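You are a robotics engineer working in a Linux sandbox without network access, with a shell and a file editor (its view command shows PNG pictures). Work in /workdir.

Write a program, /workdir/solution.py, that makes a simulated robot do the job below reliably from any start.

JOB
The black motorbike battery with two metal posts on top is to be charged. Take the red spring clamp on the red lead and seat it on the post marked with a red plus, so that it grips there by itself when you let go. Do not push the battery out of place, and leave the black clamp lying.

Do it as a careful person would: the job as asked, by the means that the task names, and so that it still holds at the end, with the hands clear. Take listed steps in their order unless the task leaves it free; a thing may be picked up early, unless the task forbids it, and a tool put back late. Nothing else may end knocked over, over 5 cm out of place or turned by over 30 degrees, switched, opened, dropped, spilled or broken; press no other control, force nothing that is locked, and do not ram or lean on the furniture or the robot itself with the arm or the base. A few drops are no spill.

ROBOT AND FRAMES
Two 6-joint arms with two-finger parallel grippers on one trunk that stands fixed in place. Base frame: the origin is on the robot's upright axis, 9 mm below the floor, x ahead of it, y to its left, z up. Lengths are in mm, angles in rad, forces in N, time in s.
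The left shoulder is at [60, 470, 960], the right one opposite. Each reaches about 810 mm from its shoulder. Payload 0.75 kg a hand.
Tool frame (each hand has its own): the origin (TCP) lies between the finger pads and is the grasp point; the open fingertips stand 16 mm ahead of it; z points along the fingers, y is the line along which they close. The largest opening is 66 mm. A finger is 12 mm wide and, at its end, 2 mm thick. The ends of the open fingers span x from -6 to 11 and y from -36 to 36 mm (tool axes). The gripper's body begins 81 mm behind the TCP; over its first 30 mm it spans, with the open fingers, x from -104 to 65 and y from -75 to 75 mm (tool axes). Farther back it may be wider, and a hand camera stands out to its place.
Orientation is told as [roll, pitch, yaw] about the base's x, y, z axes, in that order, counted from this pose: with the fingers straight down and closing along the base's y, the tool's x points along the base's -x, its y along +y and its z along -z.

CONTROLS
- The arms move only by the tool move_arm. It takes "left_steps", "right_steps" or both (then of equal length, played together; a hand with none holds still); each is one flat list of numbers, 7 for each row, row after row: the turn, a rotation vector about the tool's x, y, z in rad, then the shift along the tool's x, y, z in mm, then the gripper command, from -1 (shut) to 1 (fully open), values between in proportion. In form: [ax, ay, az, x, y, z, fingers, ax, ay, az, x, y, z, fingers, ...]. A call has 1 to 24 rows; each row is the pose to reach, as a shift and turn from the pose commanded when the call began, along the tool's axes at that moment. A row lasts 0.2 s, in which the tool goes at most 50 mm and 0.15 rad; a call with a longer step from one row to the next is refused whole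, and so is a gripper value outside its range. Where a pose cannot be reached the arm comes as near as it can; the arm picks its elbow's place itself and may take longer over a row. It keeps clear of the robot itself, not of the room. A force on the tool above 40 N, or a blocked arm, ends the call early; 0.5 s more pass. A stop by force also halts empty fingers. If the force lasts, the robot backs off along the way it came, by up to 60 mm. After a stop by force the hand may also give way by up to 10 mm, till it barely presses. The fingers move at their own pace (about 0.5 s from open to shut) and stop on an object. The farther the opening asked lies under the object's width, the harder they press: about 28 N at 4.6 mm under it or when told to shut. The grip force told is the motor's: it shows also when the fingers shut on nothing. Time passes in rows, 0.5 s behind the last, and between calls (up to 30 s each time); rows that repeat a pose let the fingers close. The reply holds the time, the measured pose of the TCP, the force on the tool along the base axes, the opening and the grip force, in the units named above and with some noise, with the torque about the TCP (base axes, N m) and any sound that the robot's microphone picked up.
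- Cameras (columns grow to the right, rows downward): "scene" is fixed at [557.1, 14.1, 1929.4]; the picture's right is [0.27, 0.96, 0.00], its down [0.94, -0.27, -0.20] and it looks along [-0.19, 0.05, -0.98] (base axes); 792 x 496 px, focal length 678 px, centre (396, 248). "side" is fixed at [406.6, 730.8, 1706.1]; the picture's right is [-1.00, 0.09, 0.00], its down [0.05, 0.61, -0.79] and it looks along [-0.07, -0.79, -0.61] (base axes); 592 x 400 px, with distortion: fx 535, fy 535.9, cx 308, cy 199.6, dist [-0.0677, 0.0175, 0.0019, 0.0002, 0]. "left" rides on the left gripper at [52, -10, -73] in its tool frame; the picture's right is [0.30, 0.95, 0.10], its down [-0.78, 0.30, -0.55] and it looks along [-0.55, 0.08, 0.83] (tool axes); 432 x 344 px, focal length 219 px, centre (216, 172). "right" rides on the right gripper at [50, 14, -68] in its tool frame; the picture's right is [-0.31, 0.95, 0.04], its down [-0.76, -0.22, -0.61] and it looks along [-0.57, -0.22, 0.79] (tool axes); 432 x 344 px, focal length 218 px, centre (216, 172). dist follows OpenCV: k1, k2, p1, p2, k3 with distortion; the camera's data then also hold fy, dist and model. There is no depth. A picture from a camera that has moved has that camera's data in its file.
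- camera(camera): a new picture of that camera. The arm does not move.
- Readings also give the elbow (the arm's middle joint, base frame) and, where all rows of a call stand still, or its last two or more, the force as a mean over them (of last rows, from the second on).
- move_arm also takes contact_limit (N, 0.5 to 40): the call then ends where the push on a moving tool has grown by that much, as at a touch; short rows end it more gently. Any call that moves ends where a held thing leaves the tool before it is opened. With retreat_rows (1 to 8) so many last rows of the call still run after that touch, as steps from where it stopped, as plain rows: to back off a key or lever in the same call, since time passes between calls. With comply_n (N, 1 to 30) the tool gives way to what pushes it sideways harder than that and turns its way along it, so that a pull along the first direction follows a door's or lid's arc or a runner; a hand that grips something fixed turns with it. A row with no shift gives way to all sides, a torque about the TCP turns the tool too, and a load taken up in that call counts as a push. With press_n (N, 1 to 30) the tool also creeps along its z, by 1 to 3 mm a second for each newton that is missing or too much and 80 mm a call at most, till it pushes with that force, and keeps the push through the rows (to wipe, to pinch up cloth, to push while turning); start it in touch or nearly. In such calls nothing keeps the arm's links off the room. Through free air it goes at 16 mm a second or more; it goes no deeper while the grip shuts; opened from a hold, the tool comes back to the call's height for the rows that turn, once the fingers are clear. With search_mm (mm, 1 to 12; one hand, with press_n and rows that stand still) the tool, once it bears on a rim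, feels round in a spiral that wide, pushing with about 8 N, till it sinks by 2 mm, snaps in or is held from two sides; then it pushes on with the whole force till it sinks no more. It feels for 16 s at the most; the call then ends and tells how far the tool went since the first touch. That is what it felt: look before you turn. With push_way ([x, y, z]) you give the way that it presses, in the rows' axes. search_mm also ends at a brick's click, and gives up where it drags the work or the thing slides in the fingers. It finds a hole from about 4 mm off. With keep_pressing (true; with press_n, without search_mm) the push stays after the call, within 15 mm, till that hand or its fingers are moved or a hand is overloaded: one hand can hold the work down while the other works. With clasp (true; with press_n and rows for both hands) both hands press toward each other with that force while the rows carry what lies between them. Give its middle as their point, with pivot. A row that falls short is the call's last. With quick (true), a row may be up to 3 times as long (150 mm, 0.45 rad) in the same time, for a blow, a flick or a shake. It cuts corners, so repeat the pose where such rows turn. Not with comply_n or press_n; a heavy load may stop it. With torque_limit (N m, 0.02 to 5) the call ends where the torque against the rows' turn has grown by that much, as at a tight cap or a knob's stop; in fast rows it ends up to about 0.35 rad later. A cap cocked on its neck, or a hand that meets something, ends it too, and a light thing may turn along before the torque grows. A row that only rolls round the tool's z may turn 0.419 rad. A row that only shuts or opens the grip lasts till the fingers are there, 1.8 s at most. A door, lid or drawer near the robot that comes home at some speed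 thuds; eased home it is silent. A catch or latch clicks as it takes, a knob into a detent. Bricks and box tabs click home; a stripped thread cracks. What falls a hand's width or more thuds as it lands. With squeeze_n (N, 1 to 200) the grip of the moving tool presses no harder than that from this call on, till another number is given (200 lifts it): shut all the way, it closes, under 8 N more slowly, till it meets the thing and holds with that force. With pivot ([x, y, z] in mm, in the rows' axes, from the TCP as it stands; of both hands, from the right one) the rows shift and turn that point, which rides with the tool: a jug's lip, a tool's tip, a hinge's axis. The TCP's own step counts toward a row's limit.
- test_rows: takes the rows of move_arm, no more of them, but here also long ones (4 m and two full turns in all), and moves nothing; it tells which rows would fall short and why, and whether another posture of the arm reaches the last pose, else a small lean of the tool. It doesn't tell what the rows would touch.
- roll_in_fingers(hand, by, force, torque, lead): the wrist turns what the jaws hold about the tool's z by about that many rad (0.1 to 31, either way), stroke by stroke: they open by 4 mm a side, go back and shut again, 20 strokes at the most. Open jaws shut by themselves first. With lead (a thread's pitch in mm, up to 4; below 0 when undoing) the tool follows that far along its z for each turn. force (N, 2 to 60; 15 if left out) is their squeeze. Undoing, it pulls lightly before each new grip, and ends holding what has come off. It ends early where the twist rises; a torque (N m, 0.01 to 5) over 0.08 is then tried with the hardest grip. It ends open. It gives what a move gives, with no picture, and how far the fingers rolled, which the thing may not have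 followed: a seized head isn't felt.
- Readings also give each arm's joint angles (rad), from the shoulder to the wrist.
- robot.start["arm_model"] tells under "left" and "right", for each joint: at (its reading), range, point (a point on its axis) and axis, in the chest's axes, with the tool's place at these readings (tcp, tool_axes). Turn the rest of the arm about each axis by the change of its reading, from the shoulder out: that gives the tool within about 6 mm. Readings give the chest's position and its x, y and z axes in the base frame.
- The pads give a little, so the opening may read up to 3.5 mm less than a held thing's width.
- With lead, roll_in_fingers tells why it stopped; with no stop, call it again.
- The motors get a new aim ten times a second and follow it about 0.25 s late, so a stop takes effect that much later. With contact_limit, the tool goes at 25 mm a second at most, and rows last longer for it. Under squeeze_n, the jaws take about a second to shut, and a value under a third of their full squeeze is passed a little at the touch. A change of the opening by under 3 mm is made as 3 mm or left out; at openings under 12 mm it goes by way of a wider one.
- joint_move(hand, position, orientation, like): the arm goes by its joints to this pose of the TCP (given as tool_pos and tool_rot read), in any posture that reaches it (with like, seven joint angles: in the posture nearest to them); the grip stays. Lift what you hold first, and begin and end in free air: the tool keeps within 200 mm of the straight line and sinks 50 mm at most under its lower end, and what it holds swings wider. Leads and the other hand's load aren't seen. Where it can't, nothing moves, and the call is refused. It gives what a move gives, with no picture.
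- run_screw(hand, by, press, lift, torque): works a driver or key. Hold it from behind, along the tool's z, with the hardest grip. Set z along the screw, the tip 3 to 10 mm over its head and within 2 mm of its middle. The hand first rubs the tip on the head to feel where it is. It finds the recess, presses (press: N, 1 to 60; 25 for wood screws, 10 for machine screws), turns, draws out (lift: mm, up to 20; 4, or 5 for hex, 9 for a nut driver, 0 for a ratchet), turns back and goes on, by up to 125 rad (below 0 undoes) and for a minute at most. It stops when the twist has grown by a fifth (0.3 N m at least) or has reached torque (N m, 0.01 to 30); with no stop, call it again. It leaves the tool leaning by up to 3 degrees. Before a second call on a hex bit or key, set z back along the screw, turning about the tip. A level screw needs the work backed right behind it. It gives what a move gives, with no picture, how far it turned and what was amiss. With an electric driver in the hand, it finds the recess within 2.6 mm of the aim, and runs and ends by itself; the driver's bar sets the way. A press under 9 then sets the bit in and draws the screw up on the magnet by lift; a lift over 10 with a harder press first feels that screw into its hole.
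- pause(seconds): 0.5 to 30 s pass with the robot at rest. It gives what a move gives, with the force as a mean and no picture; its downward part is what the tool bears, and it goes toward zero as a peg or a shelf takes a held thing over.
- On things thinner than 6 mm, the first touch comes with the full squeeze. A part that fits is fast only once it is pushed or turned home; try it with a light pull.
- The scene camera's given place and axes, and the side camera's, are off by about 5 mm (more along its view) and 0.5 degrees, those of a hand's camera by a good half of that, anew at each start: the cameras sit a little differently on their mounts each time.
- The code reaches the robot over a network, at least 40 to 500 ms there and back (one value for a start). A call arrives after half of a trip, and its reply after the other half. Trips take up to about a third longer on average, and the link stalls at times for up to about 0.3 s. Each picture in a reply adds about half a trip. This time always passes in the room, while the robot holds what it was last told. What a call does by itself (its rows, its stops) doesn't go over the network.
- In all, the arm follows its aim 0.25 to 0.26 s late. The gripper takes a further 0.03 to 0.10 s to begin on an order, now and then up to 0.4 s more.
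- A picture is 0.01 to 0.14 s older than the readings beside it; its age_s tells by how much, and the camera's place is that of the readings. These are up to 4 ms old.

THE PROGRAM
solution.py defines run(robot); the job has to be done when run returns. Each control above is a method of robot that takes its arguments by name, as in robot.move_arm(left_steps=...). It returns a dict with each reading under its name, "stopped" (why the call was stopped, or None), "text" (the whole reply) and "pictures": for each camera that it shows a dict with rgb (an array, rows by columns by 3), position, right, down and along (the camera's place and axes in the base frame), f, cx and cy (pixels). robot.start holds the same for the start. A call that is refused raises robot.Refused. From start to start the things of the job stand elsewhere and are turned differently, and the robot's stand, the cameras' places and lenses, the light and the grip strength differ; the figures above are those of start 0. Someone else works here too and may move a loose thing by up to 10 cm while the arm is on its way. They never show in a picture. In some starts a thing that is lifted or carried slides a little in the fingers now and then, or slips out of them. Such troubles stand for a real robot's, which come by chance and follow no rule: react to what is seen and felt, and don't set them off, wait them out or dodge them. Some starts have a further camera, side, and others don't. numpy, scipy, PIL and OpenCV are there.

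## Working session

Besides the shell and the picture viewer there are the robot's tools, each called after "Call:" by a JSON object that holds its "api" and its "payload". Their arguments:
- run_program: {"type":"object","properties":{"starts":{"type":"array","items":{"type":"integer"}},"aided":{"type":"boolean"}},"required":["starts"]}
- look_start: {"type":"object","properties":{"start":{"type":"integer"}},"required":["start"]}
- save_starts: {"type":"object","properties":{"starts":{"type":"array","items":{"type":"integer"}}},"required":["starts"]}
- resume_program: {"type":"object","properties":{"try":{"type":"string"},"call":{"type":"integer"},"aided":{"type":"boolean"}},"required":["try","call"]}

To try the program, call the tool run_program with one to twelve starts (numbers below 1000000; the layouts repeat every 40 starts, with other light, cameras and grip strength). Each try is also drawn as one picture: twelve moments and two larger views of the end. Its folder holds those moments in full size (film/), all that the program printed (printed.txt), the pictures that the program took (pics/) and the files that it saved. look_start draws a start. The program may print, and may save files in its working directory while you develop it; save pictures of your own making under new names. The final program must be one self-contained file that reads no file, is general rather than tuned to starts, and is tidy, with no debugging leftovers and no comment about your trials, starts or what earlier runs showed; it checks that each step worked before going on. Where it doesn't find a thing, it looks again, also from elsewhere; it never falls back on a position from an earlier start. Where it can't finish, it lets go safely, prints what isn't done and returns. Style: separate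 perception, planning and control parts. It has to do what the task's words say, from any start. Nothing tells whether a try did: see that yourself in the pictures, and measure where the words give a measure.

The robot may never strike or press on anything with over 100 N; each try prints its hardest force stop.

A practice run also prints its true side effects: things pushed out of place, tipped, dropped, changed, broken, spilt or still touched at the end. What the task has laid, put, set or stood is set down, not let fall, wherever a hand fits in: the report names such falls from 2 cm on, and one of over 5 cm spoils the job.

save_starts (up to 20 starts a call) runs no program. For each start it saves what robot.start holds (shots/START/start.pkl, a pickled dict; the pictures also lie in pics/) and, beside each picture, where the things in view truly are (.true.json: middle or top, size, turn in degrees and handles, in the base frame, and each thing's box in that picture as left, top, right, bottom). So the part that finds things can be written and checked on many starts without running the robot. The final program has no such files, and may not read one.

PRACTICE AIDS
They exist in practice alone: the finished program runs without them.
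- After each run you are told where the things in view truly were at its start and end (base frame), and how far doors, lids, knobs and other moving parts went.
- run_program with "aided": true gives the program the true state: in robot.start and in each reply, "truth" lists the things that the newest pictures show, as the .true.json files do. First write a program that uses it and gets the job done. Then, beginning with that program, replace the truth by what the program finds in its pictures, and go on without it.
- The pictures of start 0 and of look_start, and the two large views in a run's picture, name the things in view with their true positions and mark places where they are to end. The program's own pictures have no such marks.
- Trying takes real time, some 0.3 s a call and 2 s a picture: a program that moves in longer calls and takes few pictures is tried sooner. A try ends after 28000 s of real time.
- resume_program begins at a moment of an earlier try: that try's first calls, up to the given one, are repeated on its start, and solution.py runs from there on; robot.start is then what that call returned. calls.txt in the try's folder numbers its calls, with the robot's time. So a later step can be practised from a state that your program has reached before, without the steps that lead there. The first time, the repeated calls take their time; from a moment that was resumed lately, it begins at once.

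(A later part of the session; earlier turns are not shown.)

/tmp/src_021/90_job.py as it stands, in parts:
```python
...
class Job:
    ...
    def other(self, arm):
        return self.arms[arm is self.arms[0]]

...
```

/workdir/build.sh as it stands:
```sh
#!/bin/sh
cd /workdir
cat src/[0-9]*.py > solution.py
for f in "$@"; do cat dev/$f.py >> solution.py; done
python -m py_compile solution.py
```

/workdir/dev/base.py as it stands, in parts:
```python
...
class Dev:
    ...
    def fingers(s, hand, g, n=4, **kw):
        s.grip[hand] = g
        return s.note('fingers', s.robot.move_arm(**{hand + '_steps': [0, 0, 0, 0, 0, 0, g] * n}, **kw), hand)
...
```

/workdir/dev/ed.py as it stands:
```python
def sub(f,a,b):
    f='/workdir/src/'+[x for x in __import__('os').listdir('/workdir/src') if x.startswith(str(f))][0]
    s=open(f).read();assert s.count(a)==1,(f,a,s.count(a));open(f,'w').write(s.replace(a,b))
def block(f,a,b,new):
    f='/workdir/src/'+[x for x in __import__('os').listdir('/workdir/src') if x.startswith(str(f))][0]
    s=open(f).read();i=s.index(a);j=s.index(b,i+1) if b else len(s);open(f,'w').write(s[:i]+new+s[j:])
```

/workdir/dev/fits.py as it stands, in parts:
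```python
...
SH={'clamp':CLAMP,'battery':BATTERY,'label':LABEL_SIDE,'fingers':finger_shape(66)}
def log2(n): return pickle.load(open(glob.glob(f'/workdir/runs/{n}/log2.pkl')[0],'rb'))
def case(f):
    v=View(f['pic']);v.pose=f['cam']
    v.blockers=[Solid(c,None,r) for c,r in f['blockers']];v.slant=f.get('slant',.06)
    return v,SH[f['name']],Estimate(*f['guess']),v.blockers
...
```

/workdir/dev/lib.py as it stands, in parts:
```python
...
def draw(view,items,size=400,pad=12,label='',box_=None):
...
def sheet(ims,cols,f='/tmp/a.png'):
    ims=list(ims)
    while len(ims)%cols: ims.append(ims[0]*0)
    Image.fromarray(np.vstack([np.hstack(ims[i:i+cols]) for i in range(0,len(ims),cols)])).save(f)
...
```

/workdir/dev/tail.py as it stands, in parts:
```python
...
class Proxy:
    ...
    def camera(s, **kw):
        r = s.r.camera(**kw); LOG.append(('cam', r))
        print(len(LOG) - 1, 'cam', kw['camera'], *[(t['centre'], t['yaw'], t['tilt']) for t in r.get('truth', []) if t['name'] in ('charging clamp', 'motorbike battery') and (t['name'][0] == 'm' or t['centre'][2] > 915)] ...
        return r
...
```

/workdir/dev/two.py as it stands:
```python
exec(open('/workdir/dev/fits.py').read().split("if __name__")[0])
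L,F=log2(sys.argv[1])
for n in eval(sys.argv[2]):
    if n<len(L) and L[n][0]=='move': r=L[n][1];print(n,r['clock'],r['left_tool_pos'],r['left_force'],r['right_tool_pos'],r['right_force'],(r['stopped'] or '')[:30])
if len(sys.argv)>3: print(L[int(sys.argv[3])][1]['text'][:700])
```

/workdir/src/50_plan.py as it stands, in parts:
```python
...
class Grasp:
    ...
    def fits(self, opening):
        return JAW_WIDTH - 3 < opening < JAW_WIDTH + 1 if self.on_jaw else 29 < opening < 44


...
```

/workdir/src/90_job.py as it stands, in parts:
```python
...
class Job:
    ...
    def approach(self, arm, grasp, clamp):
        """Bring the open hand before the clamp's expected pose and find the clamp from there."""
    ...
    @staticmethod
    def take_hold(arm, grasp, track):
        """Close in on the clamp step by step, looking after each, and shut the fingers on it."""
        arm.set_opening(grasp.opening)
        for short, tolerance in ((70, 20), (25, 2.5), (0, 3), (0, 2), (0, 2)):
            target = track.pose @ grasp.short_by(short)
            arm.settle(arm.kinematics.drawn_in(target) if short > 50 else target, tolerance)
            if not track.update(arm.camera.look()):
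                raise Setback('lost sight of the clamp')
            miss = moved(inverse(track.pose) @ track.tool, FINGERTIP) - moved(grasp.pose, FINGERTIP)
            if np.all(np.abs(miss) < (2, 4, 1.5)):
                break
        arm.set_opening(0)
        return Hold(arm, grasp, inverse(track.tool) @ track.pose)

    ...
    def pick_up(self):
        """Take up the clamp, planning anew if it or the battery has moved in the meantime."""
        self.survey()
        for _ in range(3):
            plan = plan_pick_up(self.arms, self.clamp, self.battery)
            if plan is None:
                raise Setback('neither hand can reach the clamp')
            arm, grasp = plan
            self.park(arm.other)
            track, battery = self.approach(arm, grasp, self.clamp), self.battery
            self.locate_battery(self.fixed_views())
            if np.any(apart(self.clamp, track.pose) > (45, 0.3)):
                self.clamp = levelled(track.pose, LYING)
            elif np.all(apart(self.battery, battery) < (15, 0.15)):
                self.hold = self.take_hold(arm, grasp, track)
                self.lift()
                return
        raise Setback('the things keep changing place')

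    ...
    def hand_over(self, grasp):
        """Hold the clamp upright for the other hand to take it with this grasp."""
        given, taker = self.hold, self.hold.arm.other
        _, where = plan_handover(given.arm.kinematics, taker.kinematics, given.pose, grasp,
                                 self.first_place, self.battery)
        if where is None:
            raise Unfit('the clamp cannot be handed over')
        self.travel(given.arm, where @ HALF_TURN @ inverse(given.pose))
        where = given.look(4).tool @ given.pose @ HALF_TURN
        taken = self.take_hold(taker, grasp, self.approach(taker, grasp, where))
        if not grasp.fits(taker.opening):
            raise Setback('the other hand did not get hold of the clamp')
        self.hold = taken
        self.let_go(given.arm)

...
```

```bash
cd /workdir && cat dev/fits.py | head -60; grep -n "" runs/056_start410/printed.txt | sed -n '/hand_over>travel/,/Setback/p' | head -40 | cut -c1-140
```

```text
exec(open('/workdir/dev/lib.py').read())
SH={'clamp':CLAMP,'battery':BATTERY,'label':LABEL_SIDE,'fingers':finger_shape(66)}
def log2(n): return pickle.load(open(glob.glob(f'/workdir/runs/{n}/log2.pkl')[0],'rb'))
def case(f):
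    v=View(f['pic']);v.pose=f['cam']
    v.blockers=[Solid(c,None,r) for c,r in f['blockers']];v.slant=f.get('slant',.06)
    return v,SH[f['name']],Estimate(*f['guess']),v.blockers
if __name__=='__main__':
    L,F=log2(sys.argv[1]);sel=eval(sys.argv[2]) if len(sys.argv)>2 else range(len(F))
    by={}
    for k in sel:
        if k<len(F) and F[k]['name']!='fingers': by.setdefault(id(F[k]['pic']),[]).append(k)
    ims=[]
    for ks in by.values():
        v=case(F[ks[0]])[0]
        ims.append(draw(v,[(SH[F[k]['name']],F[k]['pose'],case(F[k])[3]) for k in ks],int(sys.argv[3]) if len(sys.argv)>3 else 360,label=f"{F[ks[0]]['n']} fit{ks}"))
    sheet(ims[:30],5)
46:23 l hand_over>travel 51.5 [406.4, -39.6, 1123.0] e,w 0.82 1.143 F [1.5, -2.1, 5.7] gap 35.1  
47:24 l hand_over>travel 55.0 [469.0, -45.9, 1165.0] e,w 0.93 1.005 F [1.76, -1.87, 4.86] gap 35.1  
48:25 cam left
49:      fit23 clamp [ 468.9  -58.3 1122.1] d [-0.6  0.2  5.5] [ 0.3  0.6 -0.7] Q 0.81
50:26 r approach>travel 61.8 [466.8, -218.9, 1138.2] e,w 1.3 1.384 F [-17.1, -3.3, -4.9] gap 66.0  
51:27 r approach>travel 62.9 [467.3, -218.8, 1138.5] e,w 1.3 1.382 F [-13.77, -3.94, -3.31] gap 66.0  
52:28 cam right
53:      fit24 fingers [ 470.3 -217.1 1135.2] d [ 2.9 -2.8  2.7] [ 0.5 -0.  -0.1] Q 0.83
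54:      fit25 clamp [ 467.2  -52.7 1113.8] d [-5.6 -1.7 -8.3] [ 2.7 -1.3  1.6] Q 0.85
55:      fit26 clamp [ 466.9  -48.7 1112.8] d [-9.   3.   0.7] [2.4 3.  1.4] Q 0.9
56:      fit27 clamp [ 576.8  -22.9 1049.4] d [-30.9   7.1  12.5] [-0.5  0.1 -0.3] Q 0.38
57:      fit28 clamp [ 445.1  -55.3 1222.8] d [-8.9 -2.  -1.6] [-2.4 -4.7  0.1] Q 0.6
58:29 r hand_over>take_hold>set_opening 65.4 [467.3, -218.4, 1138.5] e,w 1.3 1.382 F [-16.15, -4.01, -5.09] gap 42.0  
59:30 r take_hold>settle 69.5 [465.9, -124.7, 1129.5] e,w 1.24 1.192 F [1.0, 0.2, 6.3] gap 42.0  
60:31 cam right
61:      fit29 clamp [ 467.5  -51.4 1115.8] d [2.6 0.7 3.1] [ 0.4 -1.7  0.7] Q 0.9
62:32 r take_hold>settle 73.3 [468.4, -82.9, 1129.2] e,w 1.11 1.127 F [2.3, 1.1, 6.5] gap 42.0  
63:33 cam right
64:      fit30 clamp [ 468.2  -54.3 1116.6] d [2.9 0.6 0.7] [ 0.1 -1.4  0.2] Q 0.92
65:34 r take_hold>settle 77.0 [470.0, -64.1, 1141.6] e,w 1.03 1.103 F [4.9, -0.6, 11.3] gap 41.9  
66:35 r take_hold>settle 79.9 [469.7, -64.8, 1137.7] e,w 1.04 1.101 F [7.3, -2.8, 14.0] gap 42.2  
67:36 r take_hold>settle 83.2 [471.0, -63.3, 1138.5] e,w 1.03 1.101 F [6.1, -5.4, 10.6] gap 42.4  
68:37 r take_hold>settle 86.3 [469.7, -64.2, 1138.1] e,w 1.04 1.101 F [8.8, -5.2, 12.0] gap 42.4  
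69:38 cam right
70:      fit31 clamp [ 475.8  -50.9 1108.2] d [-3.3  7.3 -8.7] [-1.7 -0.7  0.4] Q 0.84
71:39 r take_hold>settle 89.5 [475.0, -60.4, 1139.5] e,w 0.97 1.131 F [5.4, -6.9, 13.6] gap 42.2  
72:40 r take_hold>settle 92.6 [476.7, -59.3, 1135.9] e,w 0.98 1.119 F [8.8, -7.5, 15.4] gap 42.2  
73:41 r take_hold>settle 95.8 [477.1, -58.9, 1136.6] e,w 0.97 1.124 F [3.9, -11.5, 9.9] gap 42.2  
74:42 r take_hold>settle 98.7 [476.4, -59.6, 1135.4] e,w 0.98 1.124 F [7.5, -11.5, 15.4] gap 42.5  
75:43 cam right
76:      fit32 clamp [ 482.1  -46.9 1105.4] d [-3.8  6.4 -2.9] [-0.5 -0.2  0.6] Q 0.85
77:44 r take_hold>settle 102.3 [480.4, -55.2, 1139.2] e,w 0.92 1.143 F [10.4, -10.6, 15.0] gap 42.2  
78:45 r take_hold>settle 105.4 [481.2, -54.9, 1138.7] e,w 0.92 1.143 F [8.6, -12.0, 15.9] gap 42.4  
79:46 r take_hold>settle 108.6 [481.6, -54.3, 1140.2] e,w 0.9 1.148 F [7.5, -13.9, 12.4] gap 42.4  
80:47 r take_hold>settle 111.7 [481.3, -54.4, 1139.2] e,w 0.91 1.147 F [9.0, -14.1, 14.1] gap 42.4  
81:48 cam right
82:      fit33 clamp [ 485.6  -47.9 1107.7] d [1.2 3.5 2.3] [-0.4 -1.  -0.2] Q 0.56
83:      fit34 clamp [ 484.5  -48.7 1105.9] d [1.9 2.3 0.5] [ 0.2 -0.1 -0.3] Q 0.38
84:      fit35 clamp [ 484.5  -48.2 1105.8] d [1.4 2.3 0.4] [ 0.2  0.3 -0.3] Q 0.34
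85:      fit36 clamp [ 485.5  -48.4 1106.4] d [1.7 3.3 1. ] [-0.5 -0.3 -0.2] Q 0.52
```

```bash
cd /workdir && export OMP_NUM_THREADS=1 && python dev/fits.py 056_start410 "(23,26,29,30,31,32)" 400 && cat dev/lib.py | grep -n "def sheet" -A8; python dev/two.py 056_start410 "range(24,40)"
```

```text
32:def sheet(ims,cols,f='/tmp/a.png'):
33-    ims=list(ims)
34-    while len(ims)%cols: ims.append(ims[0]*0)
35-    Image.fromarray(np.vstack([np.hstack(ims[i:i+cols]) for i in range(0,len(ims),cols)])).save(f)
36-def calibrate(make,p0,sig,cases,iters=6,search=True):
37-    """cases: (view, guess, blockers, extra). Shared shape parameters, one pose a picture."""
38-    p=np.array(p0,float);sig=np.array(sig,float)
39-    W=[fit_pose(v,make(p,x),g,b).pose for v,g,b,x in cases]
40-    for it in range(iters):
24 55.0 [469.0, -45.9, 1165.0] [1.1, -1.0, 4.6] [322.9, -474.6, 1205.9] [11.0, 0.8, 13.2] 
26 61.8 [469.1, -45.9, 1165.0] [1.1, -0.6, 5.6] [466.8, -218.9, 1138.2] [-17.1, -3.3, -4.9] 
27 62.9 [469.1, -45.9, 1165.0] [1.0, -0.8, 3.7] [467.3, -218.8, 1138.5] [-13.1, -4.4, -3.5] 
29 65.4 [469.1, -45.9, 1165.0] [0.3, -1.5, 5.6] [467.3, -218.4, 1138.5] [-17.8, -4.2, -4.6] 
30 69.5 [469.2, -45.9, 1164.9] [0.6, -2.0, 5.1] [465.9, -124.7, 1129.5] [1.0, 0.2, 6.3] 
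32 73.3 [469.2, -45.9, 1164.9] [0.3, -2.4, 4.5] [468.4, -82.9, 1129.2] [2.3, 1.1, 6.5] 
34 77.0 [476.8, -42.2, 1155.4] [3.0, 2.5, -0.4] [470.0, -64.1, 1141.6] [4.9, -0.6, 11.3] 
35 79.9 [476.9, -42.9, 1151.4] [0.6, 5.5, -2.3] [469.7, -64.8, 1137.7] [7.3, -2.8, 14.0] 
36 83.2 [478.5, -41.5, 1151.8] [0.4, 6.2, -4.0] [471.0, -63.3, 1138.5] [6.1, -5.4, 10.6] 
37 86.3 [477.4, -42.7, 1151.6] [-0.6, 6.1, -3.8] [469.7, -64.2, 1138.1] [8.8, -5.2, 12.0] 
39 89.5 [481.9, -38.4, 1152.9] [0.2, 8.0, -3.2] [475.0, -60.4, 1139.5] [5.4, -6.9, 13.6] 
```

View /tmp/a.png

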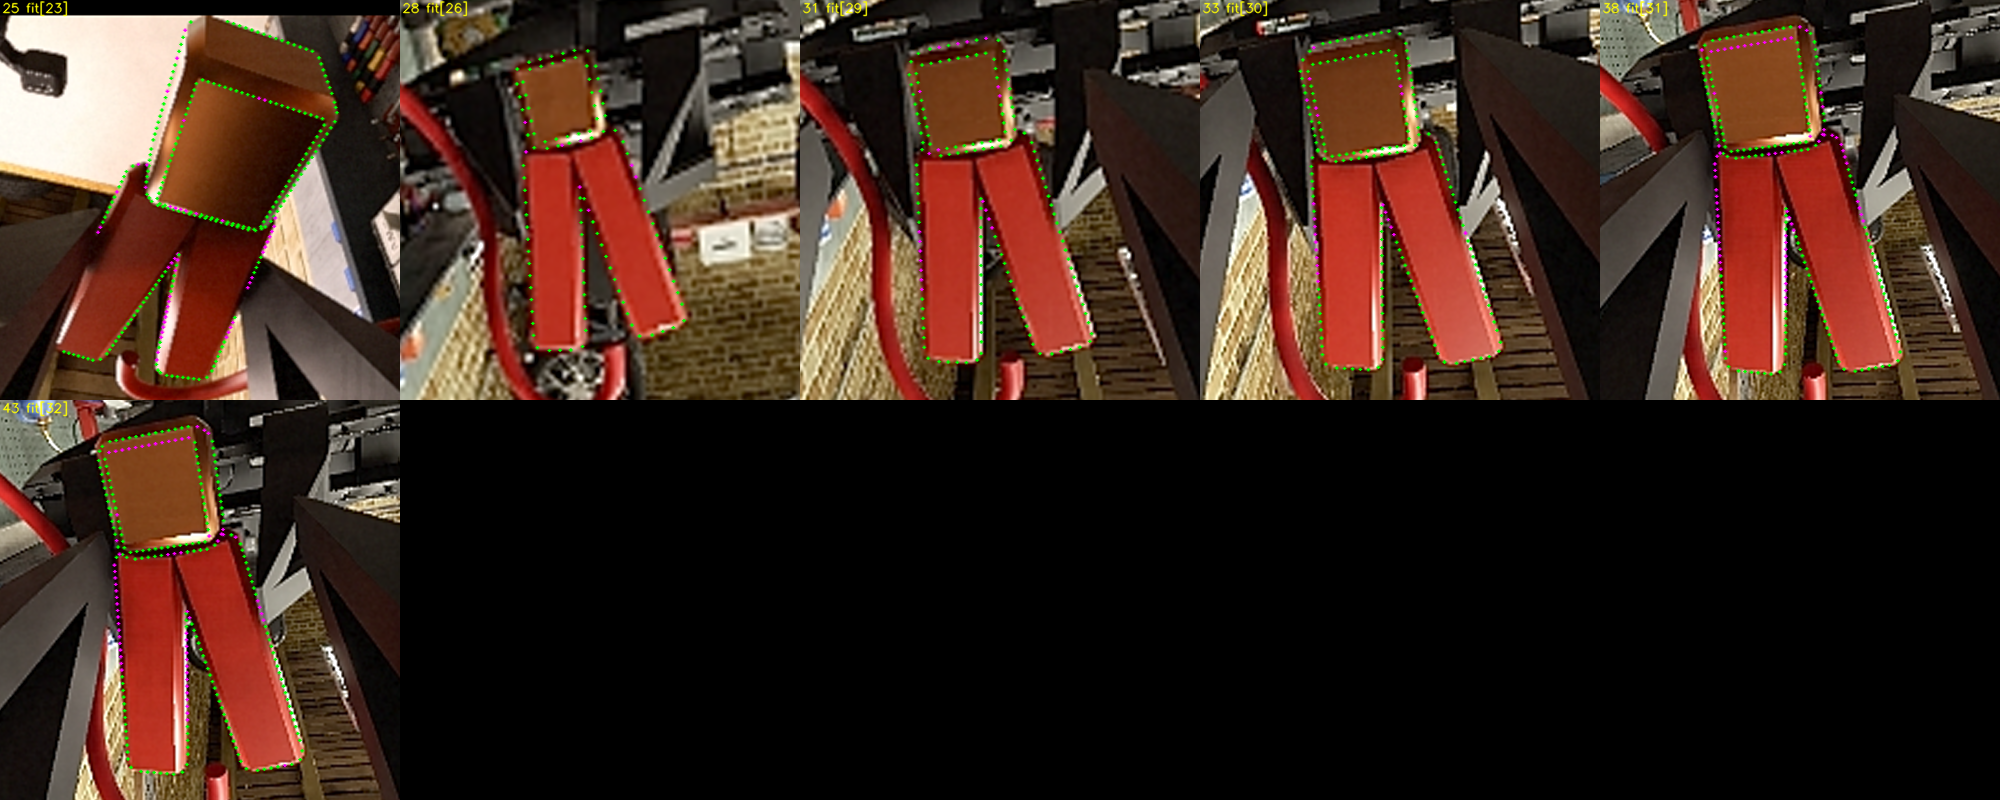

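```bash
cd /workdir && export OMP_NUM_THREADS=1 && python dev/two.py 056_start437 "range(28,45)"; grep -B12 -m1 "Setback" runs/056_start437/printed.txt | grep fit | cut -c1-100; echo; python dev/two.py 056_start418 "range(28,40)"; echo; python dev/two.py 056_start435 "range(28,37)"
```

```text
28 79.6 [352.7, -41.7, 1146.9] [-10.0, 10.7, -1.7] [321.6, -473.2, 1205.2] [8.6, 1.9, 10.5] 
29 81.6 [381.0, -48.6, 1166.3] [-12.2, 12.0, -4.2] [321.6, -473.2, 1205.2] [9.2, 1.0, 11.0] 
31 88.5 [381.0, -48.6, 1166.3] [-11.3, 11.6, -3.3] [371.8, -231.3, 1133.7] [1.3, -2.2, 5.8] 
32 90.1 [381.0, -48.6, 1166.3] [-11.8, 12.0, -3.2] [377.2, -218.3, 1131.1] [0.6, -2.1, 5.7] 
34 93.0 [381.0, -48.6, 1166.3] [-11.4, 12.1, -4.2] [377.2, -218.1, 1130.6] [-1.2, -1.8, 4.1] 
35 96.9 [381.1, -48.6, 1166.3] [-11.6, 11.4, -2.8] [373.4, -135.3, 1131.1] [1.1, 1.4, 6.7] 
37 100.8 [381.1, -48.6, 1166.3] [-12.0, 12.5, -4.0] [377.0, -88.4, 1124.4] [1.5, -0.2, 6.0] 
39 104.8 [383.9, -47.2, 1170.0] [-5.4, 7.6, -0.5] [379.3, -61.2, 1127.0] [1.6, -1.2, 5.7] 
41 108.6 [383.8, -47.2, 1170.0] [-6.2, 7.7, -1.7] [381.8, -59.3, 1129.7] [1.4, 0.1, 5.5] 
43 110.9 [384.2, -47.1, 1169.6] [-5.4, 7.9, -1.0] [381.8, -59.5, 1129.0] [-1.5, -2.2, 5.4] 
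44 113.1 [384.2, -47.1, 1169.6] [-5.9, 7.4, -2.2] [381.8, -59.5, 1129.0] [-4.2, -2.2, -2.1] 
      fit29 clamp [ 377.2  -57.3 1111.8] d [-0.8 -0.3 -1.4] [-0.8  1.9  1.5] Q 0.92
      fit30 clamp [ 378.1  -53.1 1113.5] d [-4.2  0.9  1.6] [-0.1  1.4 -0.4] Q 0.79
      fit31 clamp [ 381.7  -53.8 1116.2] d [0.4 3.5 2.9] [ 0.4 -0.7 -0.1] Q 0.72
      fit32 clamp [ 381.5  -53.1 1118. ] d [-0.8 -0.2  1.8] [-0.3 -0.8 -0.7] Q 0.74

28 69.1 [457.1, 14.1, 1170.2] [1.6, -1.9, 4.3] [453.4, -73.9, 1129.7] [4.3, 2.0, 6.7] 
30 73.0 [457.1, 14.1, 1170.2] [0.7, -1.6, 5.4] [455.5, -30.5, 1121.8] [4.6, 2.4, 6.8] 
32 77.0 [459.7, 16.1, 1170.9] [2.1, -1.5, 4.5] [455.0, -3.0, 1122.2] [4.5, 3.0, 7.7] 
34 82.3 [459.4, 15.9, 1170.9] [1.5, -0.4, 4.2] [456.8, -0.8, 1126.4] [4.2, 2.0, 7.1] 
36 86.1 [459.4, 15.9, 1170.9] [1.6, -0.7, 4.4] [458.8, 1.8, 1124.8] [4.9, 4.4, 6.2] 
38 89.8 [459.4, 15.9, 1170.9] [2.2, -1.6, 4.9] [458.9, 1.8, 1124.6] [5.4, 3.1, 7.6] 
39 92.5 [459.4, 15.9, 1170.9] [3.1, -1.5, 3.5] [469.6, -62.3, 1153.9] [19.8, 10.8, 5.1] 

28 64.6 [489.2, 9.9, 1157.2] [1.8, -0.4, 3.9] [472.0, -85.7, 1105.7] [2.7, 1.7, 7.7] 
30 68.4 [489.2, 9.9, 1157.2] [2.5, -1.1, 3.9] [472.1, -39.4, 1099.0] [3.1, 2.4, 6.2] 
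32 72.1 [491.3, 11.0, 1157.2] [-5.9, 5.5, 2.0] [472.4, -12.3, 1098.0] [2.5, 0.5, 6.0] 
34 74.2 [491.1, 10.4, 1156.3] [-5.9, 2.8, 1.5] [473.2, -13.2, 1096.4] [4.6, 1.8, 6.5] 
35 75.9 [491.1, 10.7, 1154.9] [5.6, -1.8, 4.0] [473.1, -13.3, 1095.9] [4.2, 2.3, 5.7] 
36 78.3 [497.6, 75.5, 1143.0] [19.5, -10.2, -2.8] [473.3, -13.2, 1096.1] [3.5, 2.2, 5.5] 
```

```bash
cd /workdir && export OMP_NUM_THREADS=1 && grep -B22 -m1 "Setback" runs/056_start418/printed.txt | grep "fit\|cam" | cut -c1-100 | head -9; cat > /tmp/v.py <<'E'
__name__='x';exec(open('/workdir/dev/fits.py').read())
ims=[]
for a in sys.argv[2:]:
    run,ks=a.split(':');L,F=log2(run)
    for k in eval(ks+','):
        v=case(F[k])[0];ims.append(draw(v,[(SH[F[k]['name']],F[k]['pose'],case(F[k])[3])],int(sys.argv[1]),label=f"{run[-3:]} {F[k]['n']} fit{k} {F[k]['support'][0]:.2f}"))
sheet(ims,4)
E
cp /tmp/v.py dev/v.py; python dev/v.py 340 056_start437:29,30,31,32 056_start418:34,35,36,37
```

```text
33 cam right
      fit29 clamp [ 457.     7.8 1109. ] d [-5.3  2.6  0. ] [-0.7  1.3  0.5] Q 0.57
      fit30 clamp [ 456.8    5.4 1109. ] d [-3.   2.3 -0. ] [-0.7  0.9  0.1] Q 0.56
      fit31 clamp [ 457.8    0.4 1108.5] d [ 2.   3.  -0.4] [0.8 0.  0.2] Q 0.55
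      fit32 clamp [ 457.3    3.2 1108.5] d [-0.7  2.7 -0.5] [0.3 1.5 0.1] Q 0.55
      fit33 clamp [ 457.     5.2 1112.4] d [-2.8  2.5  3.3] [-0.2  0.4 -0.1] Q 0.6
      fit34 clamp [ 457.     7.7 1109. ] d [-5.3  2.6  0. ] [-0.7  1.3  0.5] Q 0.58
      fit35 clamp [ 456.7    5.3 1109. ] d [-2.8  2.2 -0. ] [-0.7  0.9  0. ] Q 0.57
      fit36 clamp [ 455.7    0.9 1104.9] d [ 1.5  0.9 -4. ] [-0.5 -0.1 -0.3] Q 0.48
```

View /tmp/a.png

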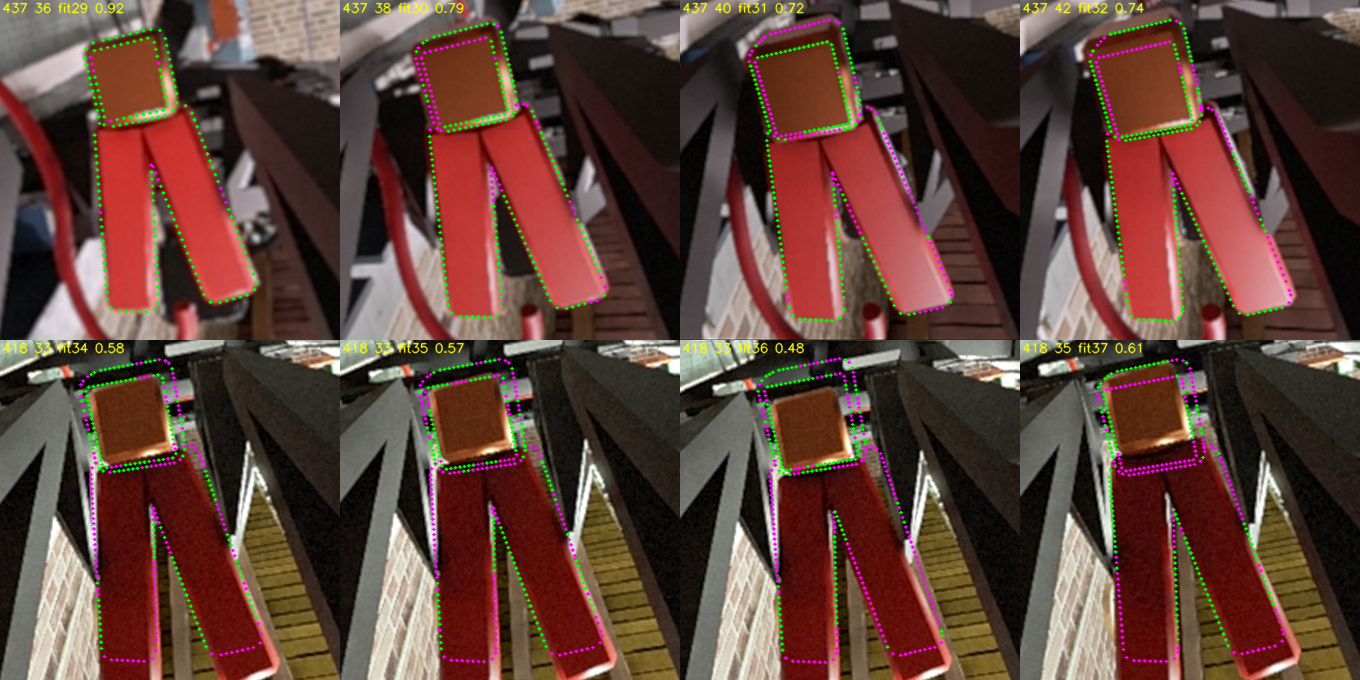

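```bash
cd /workdir && export OMP_NUM_THREADS=1 OPENBLAS_NUM_THREADS=1 && python - <<'E'
exec(open('dev/ed.py').read())
sub(90,'''    def take_hold(arm, grasp, track):
        """Close in on the clamp step by step, looking after each, and shut the fingers on it."""''','''    def take_hold(arm, grasp, track, side):
        """Close in on the clamp from that side, looking after each step, and shut the fingers."""''')
sub(90,"if short > 50 else target, tolerance)","if short > 50 else target, tolerance, side)")
sub(90,"self.take_hold(arm, grasp, track)","self.take_hold(arm, grasp, track, Z)")
sub(90,"self.take_hold(taker, grasp, self.approach(taker, grasp, where))","self.take_hold(taker, grasp, self.approach(taker, grasp, where), where[:3, 0])")
E
cat > dev/shut.py <<'E'

_take_hold = Job.take_hold
def take_hold(arm, grasp, track, side):
    h = _take_hold(arm, grasp, track, side)
    if side[2] < .5: arm.robot.camera(camera=arm.side); arm.robot.camera(camera=arm.other.side)
    return h
Job.take_hold = staticmethod(take_hold)
E
./build.sh tail one shut; grep -v "fit\| cam " runs/056_start405/printed.txt | sed -n 10,48p | cut -c1-110
```

```text
20 l find_post>travel 38.3 [480.0, 102.1, 1093.8] e,w 0.93 1.206 F [-13.89, 8.15, -6.02] gap 20.9  
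22 l line_up>settle 42.4 [518.6, 86.8, 1050.9] e,w 0.97 1.042 F [3.1, -0.3, 5.8] gap 20.9  
24 l line_up>settle 46.3 [522.8, 51.1, 1047.7] e,w 0.91 0.981 F [4.1, -1.8, 4.7] gap 20.9  
26 l line_up>settle 50.2 [525.1, 47.1, 1053.5] e,w 1.0 0.935 F [2.5, -0.5, 4.7] gap 20.9  
28 l line_up>settle 53.9 [524.3, 46.0, 1055.7] e,w 1.07 0.908 F [3.4, -0.5, 4.8] gap 20.9  
30 l land>settle 57.5 [524.9, 43.2, 1033.5] e,w 1.09 0.901 F [0.8, 1.9, 2.7] gap 20.9  
31 l land>press 60.2 [525.1, 43.1, 1027.8] e,w 1.11 0.89 F [4.88, -1.3, 12.27] gap 20.9  
32 l land>settle 63.9 [524.1, 44.4, 1035.2] e,w 1.11 0.888 F [-4.0, 3.6, 3.1] gap 20.9  
33 l land>press 66.6 [523.7, 44.4, 1027.8] e,w 1.12 0.888 F [-10.27, 5.32, 9.82] gap 20.9  
34 l land>settle 70.3 [524.5, 44.7, 1036.3] e,w 1.1 0.892 F [3.2, -0.5, 3.9] gap 20.9  
35 l land>press 73.2 [524.7, 43.9, 1026.6] e,w 1.12 0.888 F [4.28, -0.55, 13.14] gap 20.9  
36 l push_on>press 75.7 [524.7, 43.2, 1026.3] e,w 1.12 0.885 F [-5.05, 3.13, 18.8] gap 20.9  
37 l push_on>press 78.1 [524.8, 43.1, 1026.2] e,w 1.12 0.883 F [-4.19, 1.79, 27.22] gap 20.9  
38 l push_on>press 82.7 [524.6, 43.0, 1026.6] e,w 1.11 0.888 F [3.74, -1.75, 3.98] gap 20.9  
39 l line_up>settle 86.3 [525.2, 45.4, 1051.4] e,w 1.0 0.932 F [2.4, -1.0, 5.3] gap 20.9  
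41 l line_up>settle 90.6 [520.7, 47.9, 1054.9] e,w 1.11 0.894 F [0.4, 1.0, 3.4] gap 20.9  
43 l land>settle 94.3 [520.8, 47.3, 1033.4] e,w 1.15 0.883 F [-3.0, 1.4, 3.0] gap 20.9  
44 l land>press 97.0 [521.3, 45.7, 1027.3] e,w 1.16 0.881 F [1.43, -0.87, 12.73] gap 20.9  
45 l land>settle 100.7 [520.0, 47.2, 1032.4] e,w 1.15 0.885 F [1.3, 1.5, 4.6] gap 20.9  
46 l land>press 103.3 [520.6, 46.2, 1026.1] e,w 1.16 0.883 F [5.09, -0.92, 12.59] gap 20.9  
47 l push_on>press 105.8 [520.4, 45.8, 1025.8] e,w 1.16 0.881 F [2.75, -0.15, 20.57] gap 20.9  
48 l push_on>press 107.9 [520.7, 45.7, 1025.8] e,w 1.16 0.878 F [-9.95, 4.79, 23.65] gap 20.9  
49 l push_on>press 109.8 [520.7, 45.7, 1025.7] e,w 1.16 0.878 F [-1.63, 1.89, 28.4] gap 20.9  
50 l push_on>press 114.5 [520.8, 45.4, 1026.2] e,w 1.16 0.878 F [7.35, -4.59, 4.3] gap 20.9  
51 l line_up>settle 118.2 [521.3, 50.3, 1053.3] e,w 1.05 0.909 F [2.4, -0.5, 5.2] gap 20.9  
53 l line_up>settle 122.4 [516.7, 52.4, 1056.2] e,w 1.18 0.869 F [-1.9, 1.6, 3.2] gap 20.9  
55 l land>settle 125.7 [519.5, 54.2, 1031.3] e,w 1.21 0.867 F [2.5, 0.5, 4.8] gap 20.9  
56 l land>press 128.4 [519.8, 53.7, 1027.0] e,w 1.22 0.867 F [1.27, 0.94, 13.06] gap 20.9  
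57 l land>settle 132.1 [519.0, 55.5, 1031.2] e,w 1.22 0.869 F [3.2, -0.1, 5.5] gap 20.9  
58 l land>press 134.8 [519.1, 54.4, 1025.6] e,w 1.22 0.866 F [-3.07, 3.18, 12.66] gap 20.9  
59 l push_on>press 137.3 [519.2, 53.9, 1025.4] e,w 1.22 0.862 F [-1.54, 2.39, 21.32] gap 20.9  
60 l push_on>press 139.4 [519.2, 53.9, 1025.3] e,w 1.22 0.862 F [-11.07, 6.01, 25.18] gap 20.9  
61 l push_on>press 141.1 [519.2, 54.0, 1025.3] e,w 1.22 0.862 F [-10.46, 5.97, 26.24] gap 20.9  
62 l push_on>press 145.3 [519.4, 53.2, 1025.8] e,w 1.22 0.862 F [-0.56, 0.4, 3.84] gap 20.9  
63 l line_up>settle 149.1 [517.9, 54.0, 1052.1] e,w 1.13 0.848 F [3.5, -1.1, 4.6] gap 20.9  
65 l line_up>settle 152.9 [513.9, 55.4, 1056.4] e,w 1.22 0.85 F [2.4, -0.1, 5.2] gap 20.9  
67 l land>settle 156.2 [512.0, 56.7, 1030.9] e,w 1.28 0.833 F [2.3, -0.6, 3.9] gap 20.9  
68 l land>press 158.9 [511.5, 55.6, 1025.3] e,w 1.28 0.845 F [0.98, -0.98, 13.16] gap 20.9  
69 l land>settle 162.7 [510.2, 57.3, 1029.6] e,w 1.28 0.85 F [-3.1, 1.2, 2.6] gap 20.9  
```

Call:
{"api": "run_program", "payload": {"starts": [410,418,437,430], "aided": true}}

```text
start 410: the program ran to its end; ended at 159 s after 68 calls; force stops 0; side effects: none; picture: runs/057_start410/film.png
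truly, at the start (base frame, mm): charging clamp middle [509.0, 105.0, 896.0], turned -90.0 degrees; motorbike battery middle [498.0, -66.0, 956.0], turned -87.0 degrees; charging clamp middle [510.0, 225.0, 896.0], turned -90.0 degrees; battery pack middle [528.0, -288.0, 914.0], turned -72.0 degrees
truly, at the end (base frame, mm): charging clamp middle [501.0, -120.0, 1068.0], turned -115.0 degrees; motorbike battery middle [498.0, -66.0, 956.0], turned -87.0 degrees; clean spark plug middle [527.0, -533.0, 898.0], turned -17.0 degrees; battery pack middle [528.0, -288.0, 914.0], turned -72.0 degrees; hand brush middle [543.0, 745.0, 927.0], turned -95.0 degrees; charging clamp middle [510.0, 225.0, 896.0], turned -90.0 degrees
truly, parts that move: battery charger switch turns from 0 (shut) to 90 (open) degrees: 0 at the start, 0 to 0 on the way, 0 at the end; charger mode dial turns from 0 (shut) to 90 (open) degrees: 0 at the start, 0 to 0 on the way, 0 at the end; electrics bench first drawer slides from 0 (shut) to 440 (open) mm: 0 at the start, 0 to 0 on the way, 0 at the end; electrics bench second drawer slides from 0 (shut) to 440 (open) mm: 0 at the start, 0 to 0 on the way, 0 at the end; tool pack charger switch turns from 0 (shut) to 90 (open) degrees: 0 at the start, 0 to 0 on the way, 0 at the end; electrics bench third drawer slides from 0 (shut) to 440 (open) mm: 0 at the start, 0 to 0 on the way, 0 at the end

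start 418: the program ran to its end; ended at 267 s after 111 calls; force stops 0; side effects: none; picture: runs/057_start418/film.png
truly, at the start (base frame, mm): charging clamp middle [498.0, 112.0, 897.0], turned -90.0 degrees; motorbike battery middle [521.0, -50.0, 958.0], turned -66.0 degrees; charging clamp middle [499.0, 232.0, 897.0], turned -90.0 degrees; battery pack middle [535.0, -290.0, 916.0], turned -83.0 degrees
truly, at the end (base frame, mm): charging clamp middle [546.0, -92.0, 1099.0], turned 154.0 degrees; motorbike battery middle [521.0, -51.0, 958.0], turned -66.0 degrees; red charging lead middle [679.0, -38.0, 972.0]; battery pack middle [535.0, -290.0, 916.0], turned -83.0 degrees; battery pack middle [644.0, -286.0, 916.0], turned -85.0 degrees; charger mode dial middle [774.0, 72.0, 975.0], turned to 0.0 degrees (shut 0.0, open 90.0); electrics bench first drawer middle [666.0, 61.0, 771.0], slid to 0.0 (shut 0.0, open 440.0); battery charger switch middle [774.0, 145.0, 947.0], turned to 0.0 degrees (shut 0.0, open 90.0); charging clamp middle [499.0, 232.0, 897.0], turned -90.0 degrees; electrics bench second drawer middle [577.0, 61.0, 665.0], slid to 87.4 (shut 0.0, open 440.0); clean spark plug middle [522.0, -525.0, 899.0], turned -7.0 degrees; black charging lead middle [619.0, 299.0, 893.0]
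truly, parts that move: battery charger switch turns from 0 (shut) to 90 (open) degrees: 0 at the start, 0 to 0 on the way, 0 at the end; charger mode dial turns from 0 (shut) to 90 (open) degrees: 0 at the start, 0 to 0 on the way, 0 at the end; electrics bench first drawer slides from 0 (shut) to 440 (open) mm: 0 at the start, 0 to 0 on the way, 0 at the end; electrics bench second drawer slides from 0 (shut) to 440 (open) mm: 87.4 at the start, 87.4 to 87.4 on the way, 87.4 at the end; tool pack charger switch turns from 0 (shut) to 90 (open) degrees: 0 at the start, 0 to 0 on the way, 0 at the end

start 437: the program ran to its end; ended at 250 s after 101 calls; force stops 0; side effects: none; picture: runs/057_start437/film.png
truly, at the start (base frame, mm): charging clamp middle [346.0, 121.0, 889.0], turned -84.0 degrees; motorbike battery middle [496.0, -60.0, 949.0], turned -32.0 degrees; charging clamp middle [335.0, 241.0, 889.0], turned -84.0 degrees; battery pack middle [405.0, -267.0, 907.0], turned -90.0 degrees; black charging lead middle [451.0, 317.0, 885.0]; red charging lead middle [532.0, 97.0, 885.0]; battery pack middle [540.0, -254.0, 907.0], turned -61.0 degrees; charger mode dial middle [625.0, 110.0, 966.0], turned to 0.0 degrees (shut 0.0, open 90.0); battery charger switch middle [617.0, 183.0, 938.0], turned to 0.0 degrees (shut 0.0, open 90.0); tool pack charger switch middle [652.0, -165.0, 938.0], turned to 0.0 degrees (shut 0.0, open 90.0)
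truly, at the end (base frame, mm): charging clamp middle [541.0, -89.0, 1061.0], turned 151.0 degrees; motorbike battery middle [496.0, -60.0, 949.0], turned -32.0 degrees; clean spark plug middle [428.0, -522.0, 890.0], turned -24.0 degrees; hand brush middle [314.0, 761.0, 920.0], turned -89.0 degrees; battery pack middle [405.0, -267.0, 907.0], turned -90.0 degrees; black charging lead middle [451.0, 317.0, 885.0]; sooty spark plug middle [546.0, -563.0, 890.0], turned 26.0 degrees; charging clamp middle [335.0, 241.0, 889.0], turned -84.0 degrees; battery pack middle [540.0, -254.0, 907.0], turned -61.0 degrees
truly, parts that move: charger mode dial turns from 0 (shut) to 90 (open) degrees: 0 at the start, 0 to 0 on the way, 0 at the end; battery charger switch turns from 0 (shut) to 90 (open) degrees: 0 at the start, 0 to 0 on the way, 0 at the end; tool pack charger switch turns from 0 (shut) to 90 (open) degrees: 0 at the start, 0 to 0 on the way, 0 at the end; electrics bench first drawer slides from 0 (shut) to 440 (open) mm: 0 at the start, 0 to 0 on the way, 0 at the end; electrics bench second drawer slides from 0 (shut) to 440 (open) mm: 0 at the start, 0 to 0 on the way, 0 at the end; electrics bench third drawer slides from 0 (shut) to 440 (open) mm: 0 at the start, 0 to 0 on the way, 0 at the end; spark plug tester switch turns from 0 (shut) to 90 (open) degrees: 0 at the start, 0 to 0 on the way, 0 at the end; injectors drawer slides from 0 (shut) to 133 (open) mm: 0 at the start, 0 to 0 on the way, 0 at the end

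start 430: the program ran to its end; ended at 289 s after 146 calls; force stops 0; side effects: none; picture: runs/057_start430/film.png
truly, at the start (base frame, mm): charging clamp middle [562.0, 4.0, 885.0], turned -95.0 degrees; motorbike battery middle [626.0, -196.0, 946.0], turned 162.0 degrees; battery pack middle [551.0, -380.0, 904.0], turned -136.0 degrees; hand brush middle [647.0, 638.0, 916.0], turned -100.0 degrees
truly, at the end (base frame, mm): charging clamp middle [575.0, -179.0, 1057.0], turned -87.0 degrees; motorbike battery middle [626.0, -196.0, 946.0], turned 162.0 degrees; battery pack middle [551.0, -380.0, 904.0], turned -136.0 degrees; clean spark plug middle [568.0, -628.0, 887.0], turned -33.0 degrees; hand brush middle [647.0, 638.0, 916.0], turned -100.0 degrees
truly, parts that move: charger mode dial turns from 0 (shut) to 90 (open) degrees: 0 at the start, 0 to 0 on the way, 0 at the end; battery charger switch turns from 0 (shut) to 90 (open) degrees: 0 at the start, 0 to 0 on the way, 0 at the end; tool pack charger switch turns from 0 (shut) to 90 (open) degrees: 0 at the start, 0 to 0 on the way, 0 at the end; electrics bench first drawer slides from 0 (shut) to 440 (open) mm: 0 at the start, 0 to 0 on the way, 0 at the end; electrics bench second drawer slides from 0 (shut) to 440 (open) mm: 61.1 at the start, 61.1 to 61.1 on the way, 61.1 at the end; electrics bench third drawer slides from 0 (shut) to 440 (open) mm: 84.4 at the start, 84.4 to 84.4 on the way, 84.4 at the end
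```

```bash
cd /workdir && for d in runs/057_*; do echo == $d; grep -B1 "Setback" $d/printed.txt | grep -v "^--" | cut -c1-130; grep "hand_over>take_hold>take_hold\|take_hold>take_hold>set" $d/printed.txt | awk '{print $1,$2,$(NF)}' | tr '\n' ';'; echo; grep -c "land>press" $d/printed.txt;  grep "grips\|Not done" $d/printed.txt; done; tail -22 runs/057_start418/printed.txt | cut -c1-140
```

```text
== runs/057_start410
22 l pick_up>lift 46.6 [515.6, 112.5, 1030.1] e,w 0.67 1.351 F [-0.3, 0.3, 1.1] gap 0.0 stopped in row 6 (left hand): the held thi
Setback: the left arm: stopped in row 6 (left hand): the held thing left the tool; the commanded pose is now the measured one.
8 l 60.0;19 l 38.0;32 l 41.6;39 l 23.6;
2
The red clamp grips the plus post.
== runs/057_start418
      fit59 clamp [ 539.1  -97.8 1054.3] d [ 0.  -0.2  7.9] [ 2.  -5.4  0.6] Q 0.6
Setback: the clamp has shifted too far between the fingers.
      fit60 clamp [ 539.1  -97.8 1054.3] d [-0.  -0.2  0. ] [2.1 0.  0.6] Q 0.61
Setback: there is no place to lay the clamp.
      fit66 clamp [ 540.3  -95.3 1053.2] d [-3.  -0.2 -0.6] [ -0.2 -16.3  -0.7] Q 0.33
Setback: the clamp has shifted too far between the fingers.
      fit69 clamp [ 540.2  -95.5 1053.6] d [-2.5 -0.2 -0.3] [  0.2 -19.3  -0.4] Q 0.27
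Setback: there is no place to lay the clamp.
8 l 59.8;15 l 37.4;27 r 42.0;38 r 21.0;
8
Not done: the red clamp is not seated on the plus post.
== runs/057_start430
71 cam left ([484.0, -2.0, 1127.0], 2.0, 5) ([626.0, -196.0, 946.0], 162.0, 0)
Setback: the other hand did not get hold of the clamp.
95 cam left ([484.0, 0.0, 1123.0], 1.0, 6) ([626.0, -196.0, 946.0], 162.0, 0)
Setback: the other hand did not get hold of the clamp.
8 r 41.9;20 r 21.1;32 l 60.1;44 l 39.4;57 r 41.5;69 r 24.2;84 r 41.9;93 r 24.2;108 r 41.9;115 r 21.1;
3
The red clamp grips the plus post.
== runs/057_start437
46 cam left ([378.0, -61.0, 1155.0], 178.0, 1) ([496.0, -60.0, 949.0], -32.0, 0)
Setback: the other hand did not get hold of the clamp.
8 l 60.0;15 l 38.5;34 r 42.0;44 r 24.5;66 r 42.0;73 r 21.1;
2
The red clamp grips the plus post.
      fit59 clamp [ 539.1  -97.8 1054.3] d [ 0.  -0.2  7.9] [ 2.  -5.4  0.6] Q 0.6
Setback: the clamp has shifted too far between the fingers.
108 cam right ([546.0, -92.0, 1099.0], 154.0, 3) ([521.0, -51.0, 958.0], -66.0, 0)
      fit60 clamp [ 539.1  -97.8 1054.3] d [-0.  -0.2  0. ] [2.1 0.  0.6] Q 0.61
Setback: there is no place to lay the clamp.
109 cam scene ([546.0, -92.0, 1099.0], 154.0, 3) ([521.0, -51.0, 958.0], -66.0, 0)
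      fit61 battery [ 523.8  -45.2 1016.3] d [ 0. -0.  0.] [-0.4  0.2 -0. ] Q 0.94
      fit62 battery [ 523.8  -45.2 1016.3] d [ 0.  -0.   0.1] [-0.2  0.1  0. ] Q 0.94
      fit63 battery [ 455.   202.9 1027.2] d [ 1.1 -1.9 10.9] [-0.4  0.3  2.6] Q 0.33
110 cam right ([546.0, -92.0, 1099.0], 154.0, 3) ([521.0, -51.0, 958.0], -66.0, 0)
      fit64 clamp [ 539.2  -97.7 1054.3] d [-0.2 -0.2  0. ] [2.1 0.1 0.5] Q 0.58
      fit65 clamp [ 539.2  -97.7 1054.3] d [-0.2 -0.2  0. ] [2.1 0.1 0.5] Q 0.58
      fit66 clamp [ 540.3  -95.3 1053.2] d [-3.  -0.2 -0.6] [ -0.2 -16.3  -0.7] Q 0.33
Setback: the clamp has shifted too far between the fingers.
111 cam right ([546.0, -92.0, 1099.0], 154.0, 3) ([521.0, -51.0, 958.0], -66.0, 0)
      fit67 clamp [ 539.3  -97.5 1054.3] d [-0.2 -0.2  0. ] [2.1 0.  0.4] Q 0.6
      fit68 clamp [ 539.3  -97.5 1054.3] d [-0.2 -0.2  0. ] [2.1 0.  0.4] Q 0.6
      fit69 clamp [ 540.2  -95.5 1053.6] d [-2.5 -0.2 -0.3] [  0.2 -19.3  -0.4] Q 0.27
Setback: there is no place to lay the clamp.
Not done: the red clamp is not seated on the plus post.
cpu 22.184592686
                                                                                                                                            
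```

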